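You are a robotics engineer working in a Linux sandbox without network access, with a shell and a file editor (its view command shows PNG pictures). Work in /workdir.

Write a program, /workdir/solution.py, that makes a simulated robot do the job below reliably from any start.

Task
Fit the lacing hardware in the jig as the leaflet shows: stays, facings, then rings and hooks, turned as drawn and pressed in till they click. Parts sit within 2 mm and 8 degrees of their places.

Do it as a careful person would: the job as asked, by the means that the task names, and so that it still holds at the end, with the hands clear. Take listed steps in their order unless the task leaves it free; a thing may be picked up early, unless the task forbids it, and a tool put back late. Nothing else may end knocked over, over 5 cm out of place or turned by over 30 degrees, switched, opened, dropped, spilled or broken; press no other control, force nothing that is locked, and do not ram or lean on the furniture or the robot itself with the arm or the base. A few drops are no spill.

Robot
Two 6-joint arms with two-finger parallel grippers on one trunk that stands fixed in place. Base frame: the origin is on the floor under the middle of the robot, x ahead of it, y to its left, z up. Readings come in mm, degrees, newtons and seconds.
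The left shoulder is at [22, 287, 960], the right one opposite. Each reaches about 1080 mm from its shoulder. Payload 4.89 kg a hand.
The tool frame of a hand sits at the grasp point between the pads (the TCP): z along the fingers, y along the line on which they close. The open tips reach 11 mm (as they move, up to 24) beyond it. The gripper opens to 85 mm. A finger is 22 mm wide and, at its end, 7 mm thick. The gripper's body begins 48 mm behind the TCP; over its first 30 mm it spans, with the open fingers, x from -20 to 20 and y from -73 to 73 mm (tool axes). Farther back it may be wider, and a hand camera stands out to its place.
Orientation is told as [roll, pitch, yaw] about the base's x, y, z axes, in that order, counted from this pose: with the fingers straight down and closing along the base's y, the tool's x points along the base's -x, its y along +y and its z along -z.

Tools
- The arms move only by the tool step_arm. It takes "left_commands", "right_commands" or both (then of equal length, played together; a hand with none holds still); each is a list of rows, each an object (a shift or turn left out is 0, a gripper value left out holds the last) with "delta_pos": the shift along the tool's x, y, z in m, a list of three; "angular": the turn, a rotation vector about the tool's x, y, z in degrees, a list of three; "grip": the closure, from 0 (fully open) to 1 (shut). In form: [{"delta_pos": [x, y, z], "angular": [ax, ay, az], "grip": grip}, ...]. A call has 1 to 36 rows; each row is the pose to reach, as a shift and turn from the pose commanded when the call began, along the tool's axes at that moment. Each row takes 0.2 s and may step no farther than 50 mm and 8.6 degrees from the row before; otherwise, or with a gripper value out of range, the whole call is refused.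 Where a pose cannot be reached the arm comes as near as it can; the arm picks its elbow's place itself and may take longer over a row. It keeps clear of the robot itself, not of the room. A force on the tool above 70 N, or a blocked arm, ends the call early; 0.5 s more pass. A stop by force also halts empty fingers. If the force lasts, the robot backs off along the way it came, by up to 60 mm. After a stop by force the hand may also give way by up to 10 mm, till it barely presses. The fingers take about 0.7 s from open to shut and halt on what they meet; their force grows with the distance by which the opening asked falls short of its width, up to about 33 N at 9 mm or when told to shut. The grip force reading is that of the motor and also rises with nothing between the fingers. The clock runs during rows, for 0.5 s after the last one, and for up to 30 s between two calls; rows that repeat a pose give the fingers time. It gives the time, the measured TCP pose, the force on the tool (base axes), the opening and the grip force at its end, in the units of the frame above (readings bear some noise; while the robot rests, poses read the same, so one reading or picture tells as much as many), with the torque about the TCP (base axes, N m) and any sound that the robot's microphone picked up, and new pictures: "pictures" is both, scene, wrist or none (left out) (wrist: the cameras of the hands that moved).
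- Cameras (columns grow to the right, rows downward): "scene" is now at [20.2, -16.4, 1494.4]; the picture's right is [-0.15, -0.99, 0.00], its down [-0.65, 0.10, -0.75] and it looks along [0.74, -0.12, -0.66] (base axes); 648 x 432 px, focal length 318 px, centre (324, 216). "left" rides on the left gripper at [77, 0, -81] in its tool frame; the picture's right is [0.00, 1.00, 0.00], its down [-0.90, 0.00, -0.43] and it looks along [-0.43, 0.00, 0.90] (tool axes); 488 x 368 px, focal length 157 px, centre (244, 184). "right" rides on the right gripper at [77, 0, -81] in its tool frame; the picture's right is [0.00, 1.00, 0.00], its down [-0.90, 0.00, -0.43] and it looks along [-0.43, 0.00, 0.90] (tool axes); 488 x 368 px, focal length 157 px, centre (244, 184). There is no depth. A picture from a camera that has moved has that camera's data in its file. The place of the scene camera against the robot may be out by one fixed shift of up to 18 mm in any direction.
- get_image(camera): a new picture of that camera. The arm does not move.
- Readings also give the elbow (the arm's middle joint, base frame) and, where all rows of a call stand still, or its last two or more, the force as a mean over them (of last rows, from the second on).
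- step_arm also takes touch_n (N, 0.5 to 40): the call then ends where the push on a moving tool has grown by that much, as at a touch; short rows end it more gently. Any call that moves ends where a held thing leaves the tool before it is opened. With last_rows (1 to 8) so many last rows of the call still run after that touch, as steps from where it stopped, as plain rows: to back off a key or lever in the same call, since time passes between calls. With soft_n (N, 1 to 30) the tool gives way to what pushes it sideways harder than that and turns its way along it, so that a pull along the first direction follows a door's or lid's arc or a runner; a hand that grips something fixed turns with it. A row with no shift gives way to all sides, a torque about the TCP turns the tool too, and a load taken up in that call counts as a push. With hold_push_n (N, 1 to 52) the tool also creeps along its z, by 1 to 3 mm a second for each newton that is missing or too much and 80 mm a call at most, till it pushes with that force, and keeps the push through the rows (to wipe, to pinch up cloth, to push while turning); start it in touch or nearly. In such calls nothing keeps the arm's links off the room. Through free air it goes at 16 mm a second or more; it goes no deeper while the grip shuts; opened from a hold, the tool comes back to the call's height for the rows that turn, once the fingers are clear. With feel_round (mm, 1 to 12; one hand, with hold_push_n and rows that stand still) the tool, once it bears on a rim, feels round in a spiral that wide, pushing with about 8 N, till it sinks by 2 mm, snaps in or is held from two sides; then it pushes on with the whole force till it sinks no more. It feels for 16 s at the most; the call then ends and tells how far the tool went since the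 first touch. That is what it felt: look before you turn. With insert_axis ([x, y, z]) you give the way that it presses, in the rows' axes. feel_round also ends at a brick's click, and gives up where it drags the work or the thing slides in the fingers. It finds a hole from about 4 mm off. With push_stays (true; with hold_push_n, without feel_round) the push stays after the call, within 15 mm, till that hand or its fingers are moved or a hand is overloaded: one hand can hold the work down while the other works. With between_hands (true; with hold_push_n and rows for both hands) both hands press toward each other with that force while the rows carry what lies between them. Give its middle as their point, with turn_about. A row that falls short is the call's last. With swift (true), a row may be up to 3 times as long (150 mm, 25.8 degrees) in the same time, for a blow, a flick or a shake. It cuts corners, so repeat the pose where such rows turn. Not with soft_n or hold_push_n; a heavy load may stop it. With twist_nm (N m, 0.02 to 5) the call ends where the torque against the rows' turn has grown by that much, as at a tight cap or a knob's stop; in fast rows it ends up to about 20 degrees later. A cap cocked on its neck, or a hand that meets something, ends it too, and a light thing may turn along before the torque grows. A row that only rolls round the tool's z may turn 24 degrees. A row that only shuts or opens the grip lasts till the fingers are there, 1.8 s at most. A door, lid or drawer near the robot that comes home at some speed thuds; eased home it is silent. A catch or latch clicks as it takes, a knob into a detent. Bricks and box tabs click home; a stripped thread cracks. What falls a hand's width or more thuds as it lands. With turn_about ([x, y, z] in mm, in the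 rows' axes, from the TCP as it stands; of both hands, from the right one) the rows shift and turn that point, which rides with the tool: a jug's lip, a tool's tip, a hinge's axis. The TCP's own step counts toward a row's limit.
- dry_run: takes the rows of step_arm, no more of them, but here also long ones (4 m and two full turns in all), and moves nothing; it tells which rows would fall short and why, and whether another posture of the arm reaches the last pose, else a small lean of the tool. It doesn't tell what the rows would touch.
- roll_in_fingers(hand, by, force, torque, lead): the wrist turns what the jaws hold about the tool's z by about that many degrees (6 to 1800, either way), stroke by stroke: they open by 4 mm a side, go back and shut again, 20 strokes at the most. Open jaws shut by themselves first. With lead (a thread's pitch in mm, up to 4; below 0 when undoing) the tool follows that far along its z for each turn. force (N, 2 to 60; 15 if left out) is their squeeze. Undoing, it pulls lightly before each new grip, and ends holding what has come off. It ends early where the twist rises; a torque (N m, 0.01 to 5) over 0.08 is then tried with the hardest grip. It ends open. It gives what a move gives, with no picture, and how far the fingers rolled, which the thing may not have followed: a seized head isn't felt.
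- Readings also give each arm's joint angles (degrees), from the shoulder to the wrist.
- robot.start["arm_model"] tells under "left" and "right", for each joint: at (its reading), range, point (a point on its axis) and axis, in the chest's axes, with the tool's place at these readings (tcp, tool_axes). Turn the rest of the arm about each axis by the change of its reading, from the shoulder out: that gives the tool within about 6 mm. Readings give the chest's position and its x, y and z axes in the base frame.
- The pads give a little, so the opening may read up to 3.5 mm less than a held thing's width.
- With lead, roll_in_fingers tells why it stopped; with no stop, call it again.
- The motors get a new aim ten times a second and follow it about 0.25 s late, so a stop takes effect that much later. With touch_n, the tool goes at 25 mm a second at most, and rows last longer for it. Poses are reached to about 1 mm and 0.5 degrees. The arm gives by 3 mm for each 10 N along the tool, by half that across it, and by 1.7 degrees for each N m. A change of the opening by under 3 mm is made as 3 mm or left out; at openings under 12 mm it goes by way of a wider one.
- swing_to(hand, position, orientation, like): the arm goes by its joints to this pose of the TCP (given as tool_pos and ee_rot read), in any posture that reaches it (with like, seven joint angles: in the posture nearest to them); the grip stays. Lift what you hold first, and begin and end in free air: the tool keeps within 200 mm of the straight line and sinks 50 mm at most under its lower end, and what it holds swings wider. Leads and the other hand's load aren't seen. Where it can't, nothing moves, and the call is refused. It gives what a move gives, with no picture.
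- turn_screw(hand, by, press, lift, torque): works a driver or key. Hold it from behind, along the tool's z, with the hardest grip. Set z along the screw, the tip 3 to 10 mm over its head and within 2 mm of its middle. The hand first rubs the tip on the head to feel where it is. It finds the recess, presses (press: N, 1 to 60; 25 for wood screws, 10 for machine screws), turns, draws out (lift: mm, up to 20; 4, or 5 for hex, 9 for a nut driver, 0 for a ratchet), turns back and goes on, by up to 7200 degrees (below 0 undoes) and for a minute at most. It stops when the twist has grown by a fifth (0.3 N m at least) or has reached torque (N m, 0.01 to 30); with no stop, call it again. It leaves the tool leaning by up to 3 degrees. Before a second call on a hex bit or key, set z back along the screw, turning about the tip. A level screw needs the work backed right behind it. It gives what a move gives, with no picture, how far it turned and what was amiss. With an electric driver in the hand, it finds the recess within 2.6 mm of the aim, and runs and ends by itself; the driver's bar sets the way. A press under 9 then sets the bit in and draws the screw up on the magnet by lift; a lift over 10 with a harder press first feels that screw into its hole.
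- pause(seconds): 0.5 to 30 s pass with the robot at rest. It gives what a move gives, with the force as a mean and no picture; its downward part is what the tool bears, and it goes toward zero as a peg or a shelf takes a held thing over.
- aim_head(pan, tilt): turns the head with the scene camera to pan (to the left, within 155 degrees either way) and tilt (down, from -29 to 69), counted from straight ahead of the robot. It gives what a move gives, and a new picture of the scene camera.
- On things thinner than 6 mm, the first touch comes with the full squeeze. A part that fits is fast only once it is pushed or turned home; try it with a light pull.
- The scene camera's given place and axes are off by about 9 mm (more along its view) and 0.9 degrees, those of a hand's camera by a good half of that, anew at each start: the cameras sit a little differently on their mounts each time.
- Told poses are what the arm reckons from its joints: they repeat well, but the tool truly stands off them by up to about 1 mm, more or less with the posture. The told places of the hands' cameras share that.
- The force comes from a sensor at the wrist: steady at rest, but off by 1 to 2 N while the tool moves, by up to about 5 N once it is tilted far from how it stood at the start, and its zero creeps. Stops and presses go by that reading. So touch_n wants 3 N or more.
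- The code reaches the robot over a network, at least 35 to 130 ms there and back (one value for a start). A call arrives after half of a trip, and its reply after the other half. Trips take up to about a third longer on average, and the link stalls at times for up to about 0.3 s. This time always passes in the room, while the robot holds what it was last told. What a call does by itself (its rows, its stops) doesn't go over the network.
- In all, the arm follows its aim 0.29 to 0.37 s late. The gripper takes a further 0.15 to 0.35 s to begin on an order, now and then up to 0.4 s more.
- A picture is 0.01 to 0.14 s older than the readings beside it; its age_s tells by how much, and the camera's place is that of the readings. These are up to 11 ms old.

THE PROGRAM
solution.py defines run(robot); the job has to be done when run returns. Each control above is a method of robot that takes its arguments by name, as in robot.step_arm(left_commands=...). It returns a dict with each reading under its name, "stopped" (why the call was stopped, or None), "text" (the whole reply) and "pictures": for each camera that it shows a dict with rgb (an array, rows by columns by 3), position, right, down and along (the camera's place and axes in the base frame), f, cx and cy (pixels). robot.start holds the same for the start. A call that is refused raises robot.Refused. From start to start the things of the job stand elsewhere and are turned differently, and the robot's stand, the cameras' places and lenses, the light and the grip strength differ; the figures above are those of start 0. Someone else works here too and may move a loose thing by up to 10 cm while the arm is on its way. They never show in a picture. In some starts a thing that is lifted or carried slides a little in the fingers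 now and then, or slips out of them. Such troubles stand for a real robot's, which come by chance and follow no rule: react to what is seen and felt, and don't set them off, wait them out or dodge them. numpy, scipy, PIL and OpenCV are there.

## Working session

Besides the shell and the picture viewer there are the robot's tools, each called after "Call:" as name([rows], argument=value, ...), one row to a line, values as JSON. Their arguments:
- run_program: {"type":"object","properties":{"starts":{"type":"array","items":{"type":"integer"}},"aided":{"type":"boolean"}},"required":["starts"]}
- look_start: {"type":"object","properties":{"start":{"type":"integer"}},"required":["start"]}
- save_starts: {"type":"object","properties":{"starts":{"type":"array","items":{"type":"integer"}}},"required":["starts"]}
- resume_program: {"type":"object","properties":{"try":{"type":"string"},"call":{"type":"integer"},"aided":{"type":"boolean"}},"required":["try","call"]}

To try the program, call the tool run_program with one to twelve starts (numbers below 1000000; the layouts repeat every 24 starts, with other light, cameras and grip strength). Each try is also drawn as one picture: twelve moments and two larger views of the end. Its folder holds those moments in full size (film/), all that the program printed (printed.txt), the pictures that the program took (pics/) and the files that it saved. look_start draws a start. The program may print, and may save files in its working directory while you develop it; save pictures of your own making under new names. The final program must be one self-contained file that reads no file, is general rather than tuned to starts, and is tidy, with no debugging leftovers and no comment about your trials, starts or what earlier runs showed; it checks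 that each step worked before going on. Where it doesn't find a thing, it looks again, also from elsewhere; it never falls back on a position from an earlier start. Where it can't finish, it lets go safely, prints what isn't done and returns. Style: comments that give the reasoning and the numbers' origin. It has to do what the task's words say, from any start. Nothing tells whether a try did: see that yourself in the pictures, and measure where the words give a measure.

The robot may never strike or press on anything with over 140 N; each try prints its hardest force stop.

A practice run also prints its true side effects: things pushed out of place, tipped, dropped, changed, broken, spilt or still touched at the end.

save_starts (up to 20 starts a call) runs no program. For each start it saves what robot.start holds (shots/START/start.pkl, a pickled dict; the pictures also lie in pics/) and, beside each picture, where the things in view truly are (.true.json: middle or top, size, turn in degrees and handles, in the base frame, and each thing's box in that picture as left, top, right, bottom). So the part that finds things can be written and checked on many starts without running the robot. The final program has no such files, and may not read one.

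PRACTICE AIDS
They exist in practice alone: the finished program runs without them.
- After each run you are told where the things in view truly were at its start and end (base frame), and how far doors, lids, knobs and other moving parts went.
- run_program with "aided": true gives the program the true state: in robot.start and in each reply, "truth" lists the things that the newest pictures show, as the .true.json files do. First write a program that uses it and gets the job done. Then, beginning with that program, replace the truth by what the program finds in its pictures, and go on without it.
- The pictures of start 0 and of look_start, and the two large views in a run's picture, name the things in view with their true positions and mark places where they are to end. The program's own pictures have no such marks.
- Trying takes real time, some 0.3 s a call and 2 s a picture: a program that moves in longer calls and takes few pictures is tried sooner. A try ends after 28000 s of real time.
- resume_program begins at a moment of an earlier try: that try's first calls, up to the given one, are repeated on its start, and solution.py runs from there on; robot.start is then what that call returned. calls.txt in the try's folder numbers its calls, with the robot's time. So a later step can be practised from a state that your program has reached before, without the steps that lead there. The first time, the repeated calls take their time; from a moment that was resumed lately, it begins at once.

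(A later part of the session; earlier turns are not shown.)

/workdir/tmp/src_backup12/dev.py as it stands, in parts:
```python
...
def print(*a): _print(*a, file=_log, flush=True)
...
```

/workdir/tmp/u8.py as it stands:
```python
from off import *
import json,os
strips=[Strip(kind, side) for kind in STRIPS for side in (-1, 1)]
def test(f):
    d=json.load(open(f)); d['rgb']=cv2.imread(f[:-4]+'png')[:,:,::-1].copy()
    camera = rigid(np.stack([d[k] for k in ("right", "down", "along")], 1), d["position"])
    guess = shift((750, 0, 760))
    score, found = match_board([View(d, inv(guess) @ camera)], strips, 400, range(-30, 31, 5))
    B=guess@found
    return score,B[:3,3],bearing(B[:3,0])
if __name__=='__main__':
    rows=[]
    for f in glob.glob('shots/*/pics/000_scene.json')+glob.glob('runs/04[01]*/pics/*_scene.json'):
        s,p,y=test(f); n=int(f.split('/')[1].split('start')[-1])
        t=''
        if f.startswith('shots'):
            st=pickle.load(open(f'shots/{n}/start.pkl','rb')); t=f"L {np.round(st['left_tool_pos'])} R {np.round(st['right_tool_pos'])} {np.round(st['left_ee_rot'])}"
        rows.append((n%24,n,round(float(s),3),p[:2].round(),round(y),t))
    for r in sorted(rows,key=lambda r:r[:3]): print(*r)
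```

```bash
cd /workdir && cat runs/045_start*/printed.txt | sed -E 's/[0-9.]+ mm, not [0-9.]+/N/; s/(left|right) (hand|arm)/\2/; s/(silver hook|black hook|ring) (has|does)/part \2/' | sort | uniq -c; grep -l slipped runs/045_start*/printed.txt | wc -l
echo ---; grep -nE "open\(|pickle|imwrite|imread|truth|\.json|np\.(load|save)|TODO|debug|start [0-9]|trial|earlier run" solution.py; grep -n "^import\|^from" solution.py; python3 -m pyflakes solution.py 2>&1 | head
PYTHONPATH=$PYTHONPATH:.:tmp python3 - <<'E'
from u8 import *
for f in sorted(glob.glob('runs/045_start116/pics/*_scene.json')): print(f, test(f))
E
```

```text
     11 The strips are in, and all rings and hooks have clicked.
      1 no picture at 50, 40: the arm fell short of a pose
     20 trying again: something slipped out of the hand
      2 trying again: the arm fell short of a pose
      5 trying again: the fingers shut on N
      1 trying again: the part does not stand in the fingers as it should
      4 trying again: the part has moved in the fingers
      1 trying again: the work board is not in sight
7
---
9:import contextlib
10:import itertools
12:import cv2
13:import numpy as np
14:from scipy.optimize import least_squares
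15:from scipy.spatial import cKDTree
16:from scipy.spatial.transform import Rotation
python3.13: No module named pyflakes
runs/045_start116/pics/000_scene.json (np.float32(0.41470397), array([814., -28., 760.]), np.float64(0.0))
runs/045_start116/pics/004_scene.json (np.float32(0.5901955), array([818., -28., 760.]), np.float64(0.0))
```

View /workdir/tmp/v.png

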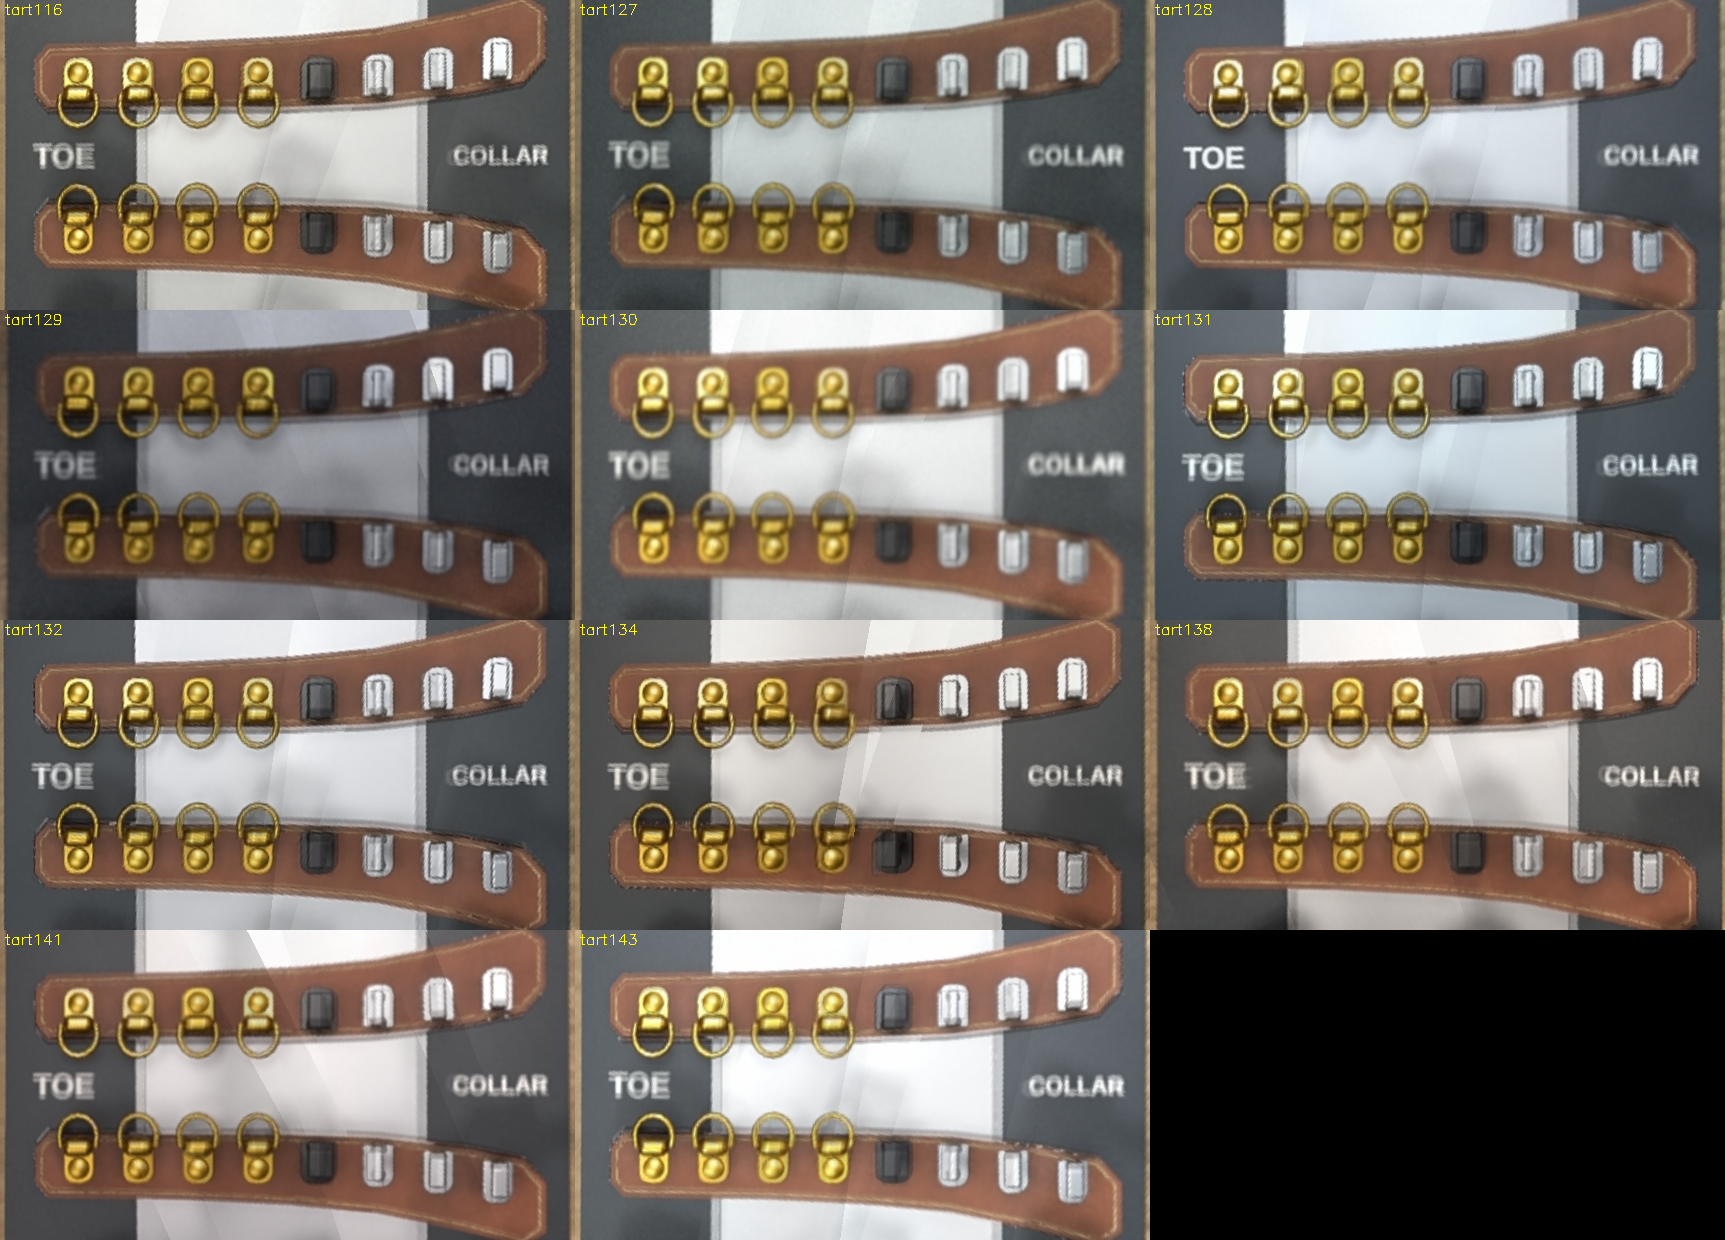

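View /workdir/runs/045_start128/film.png

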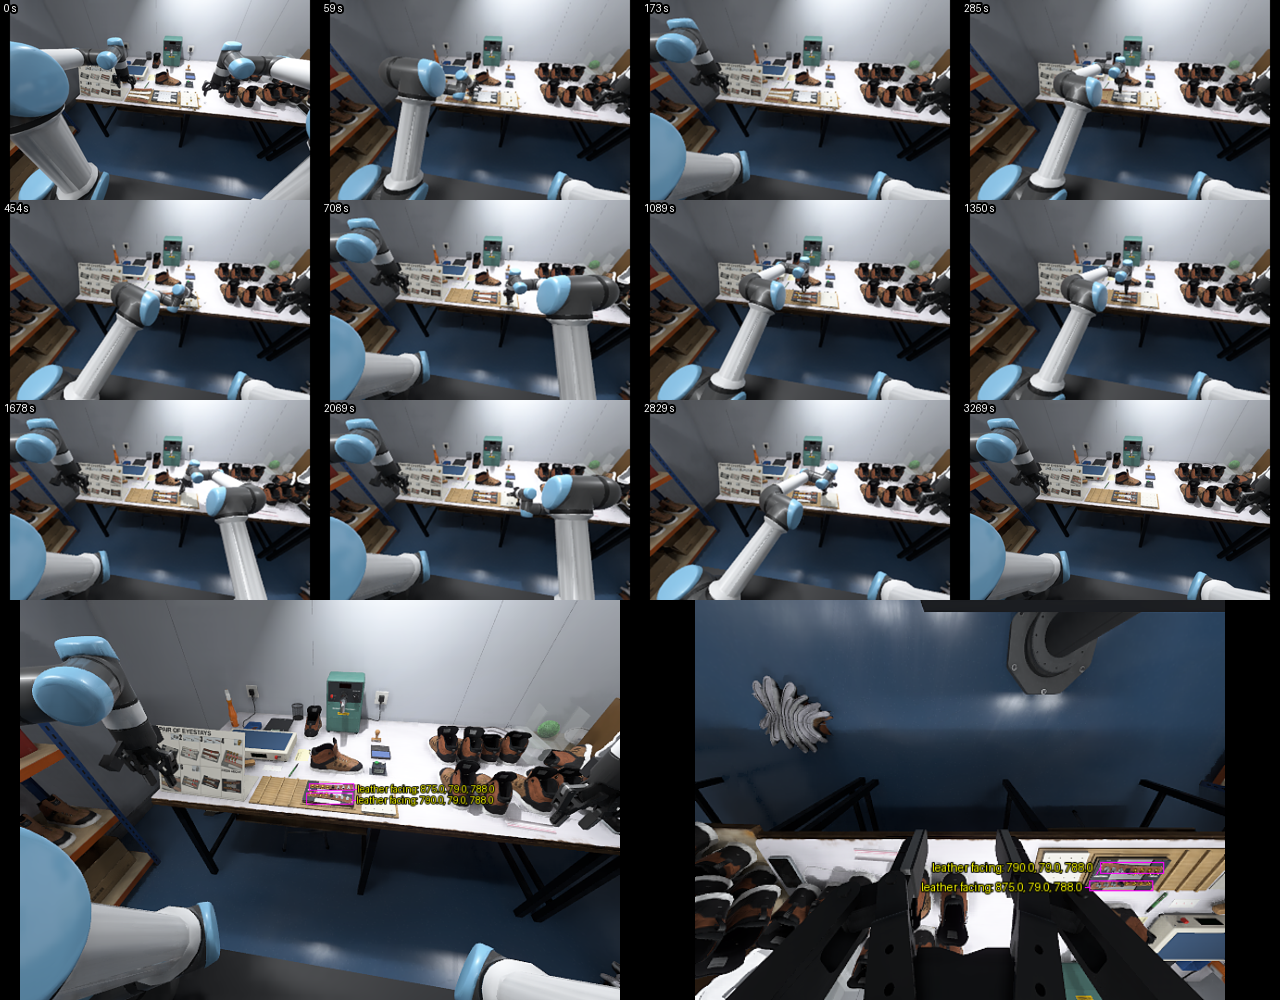

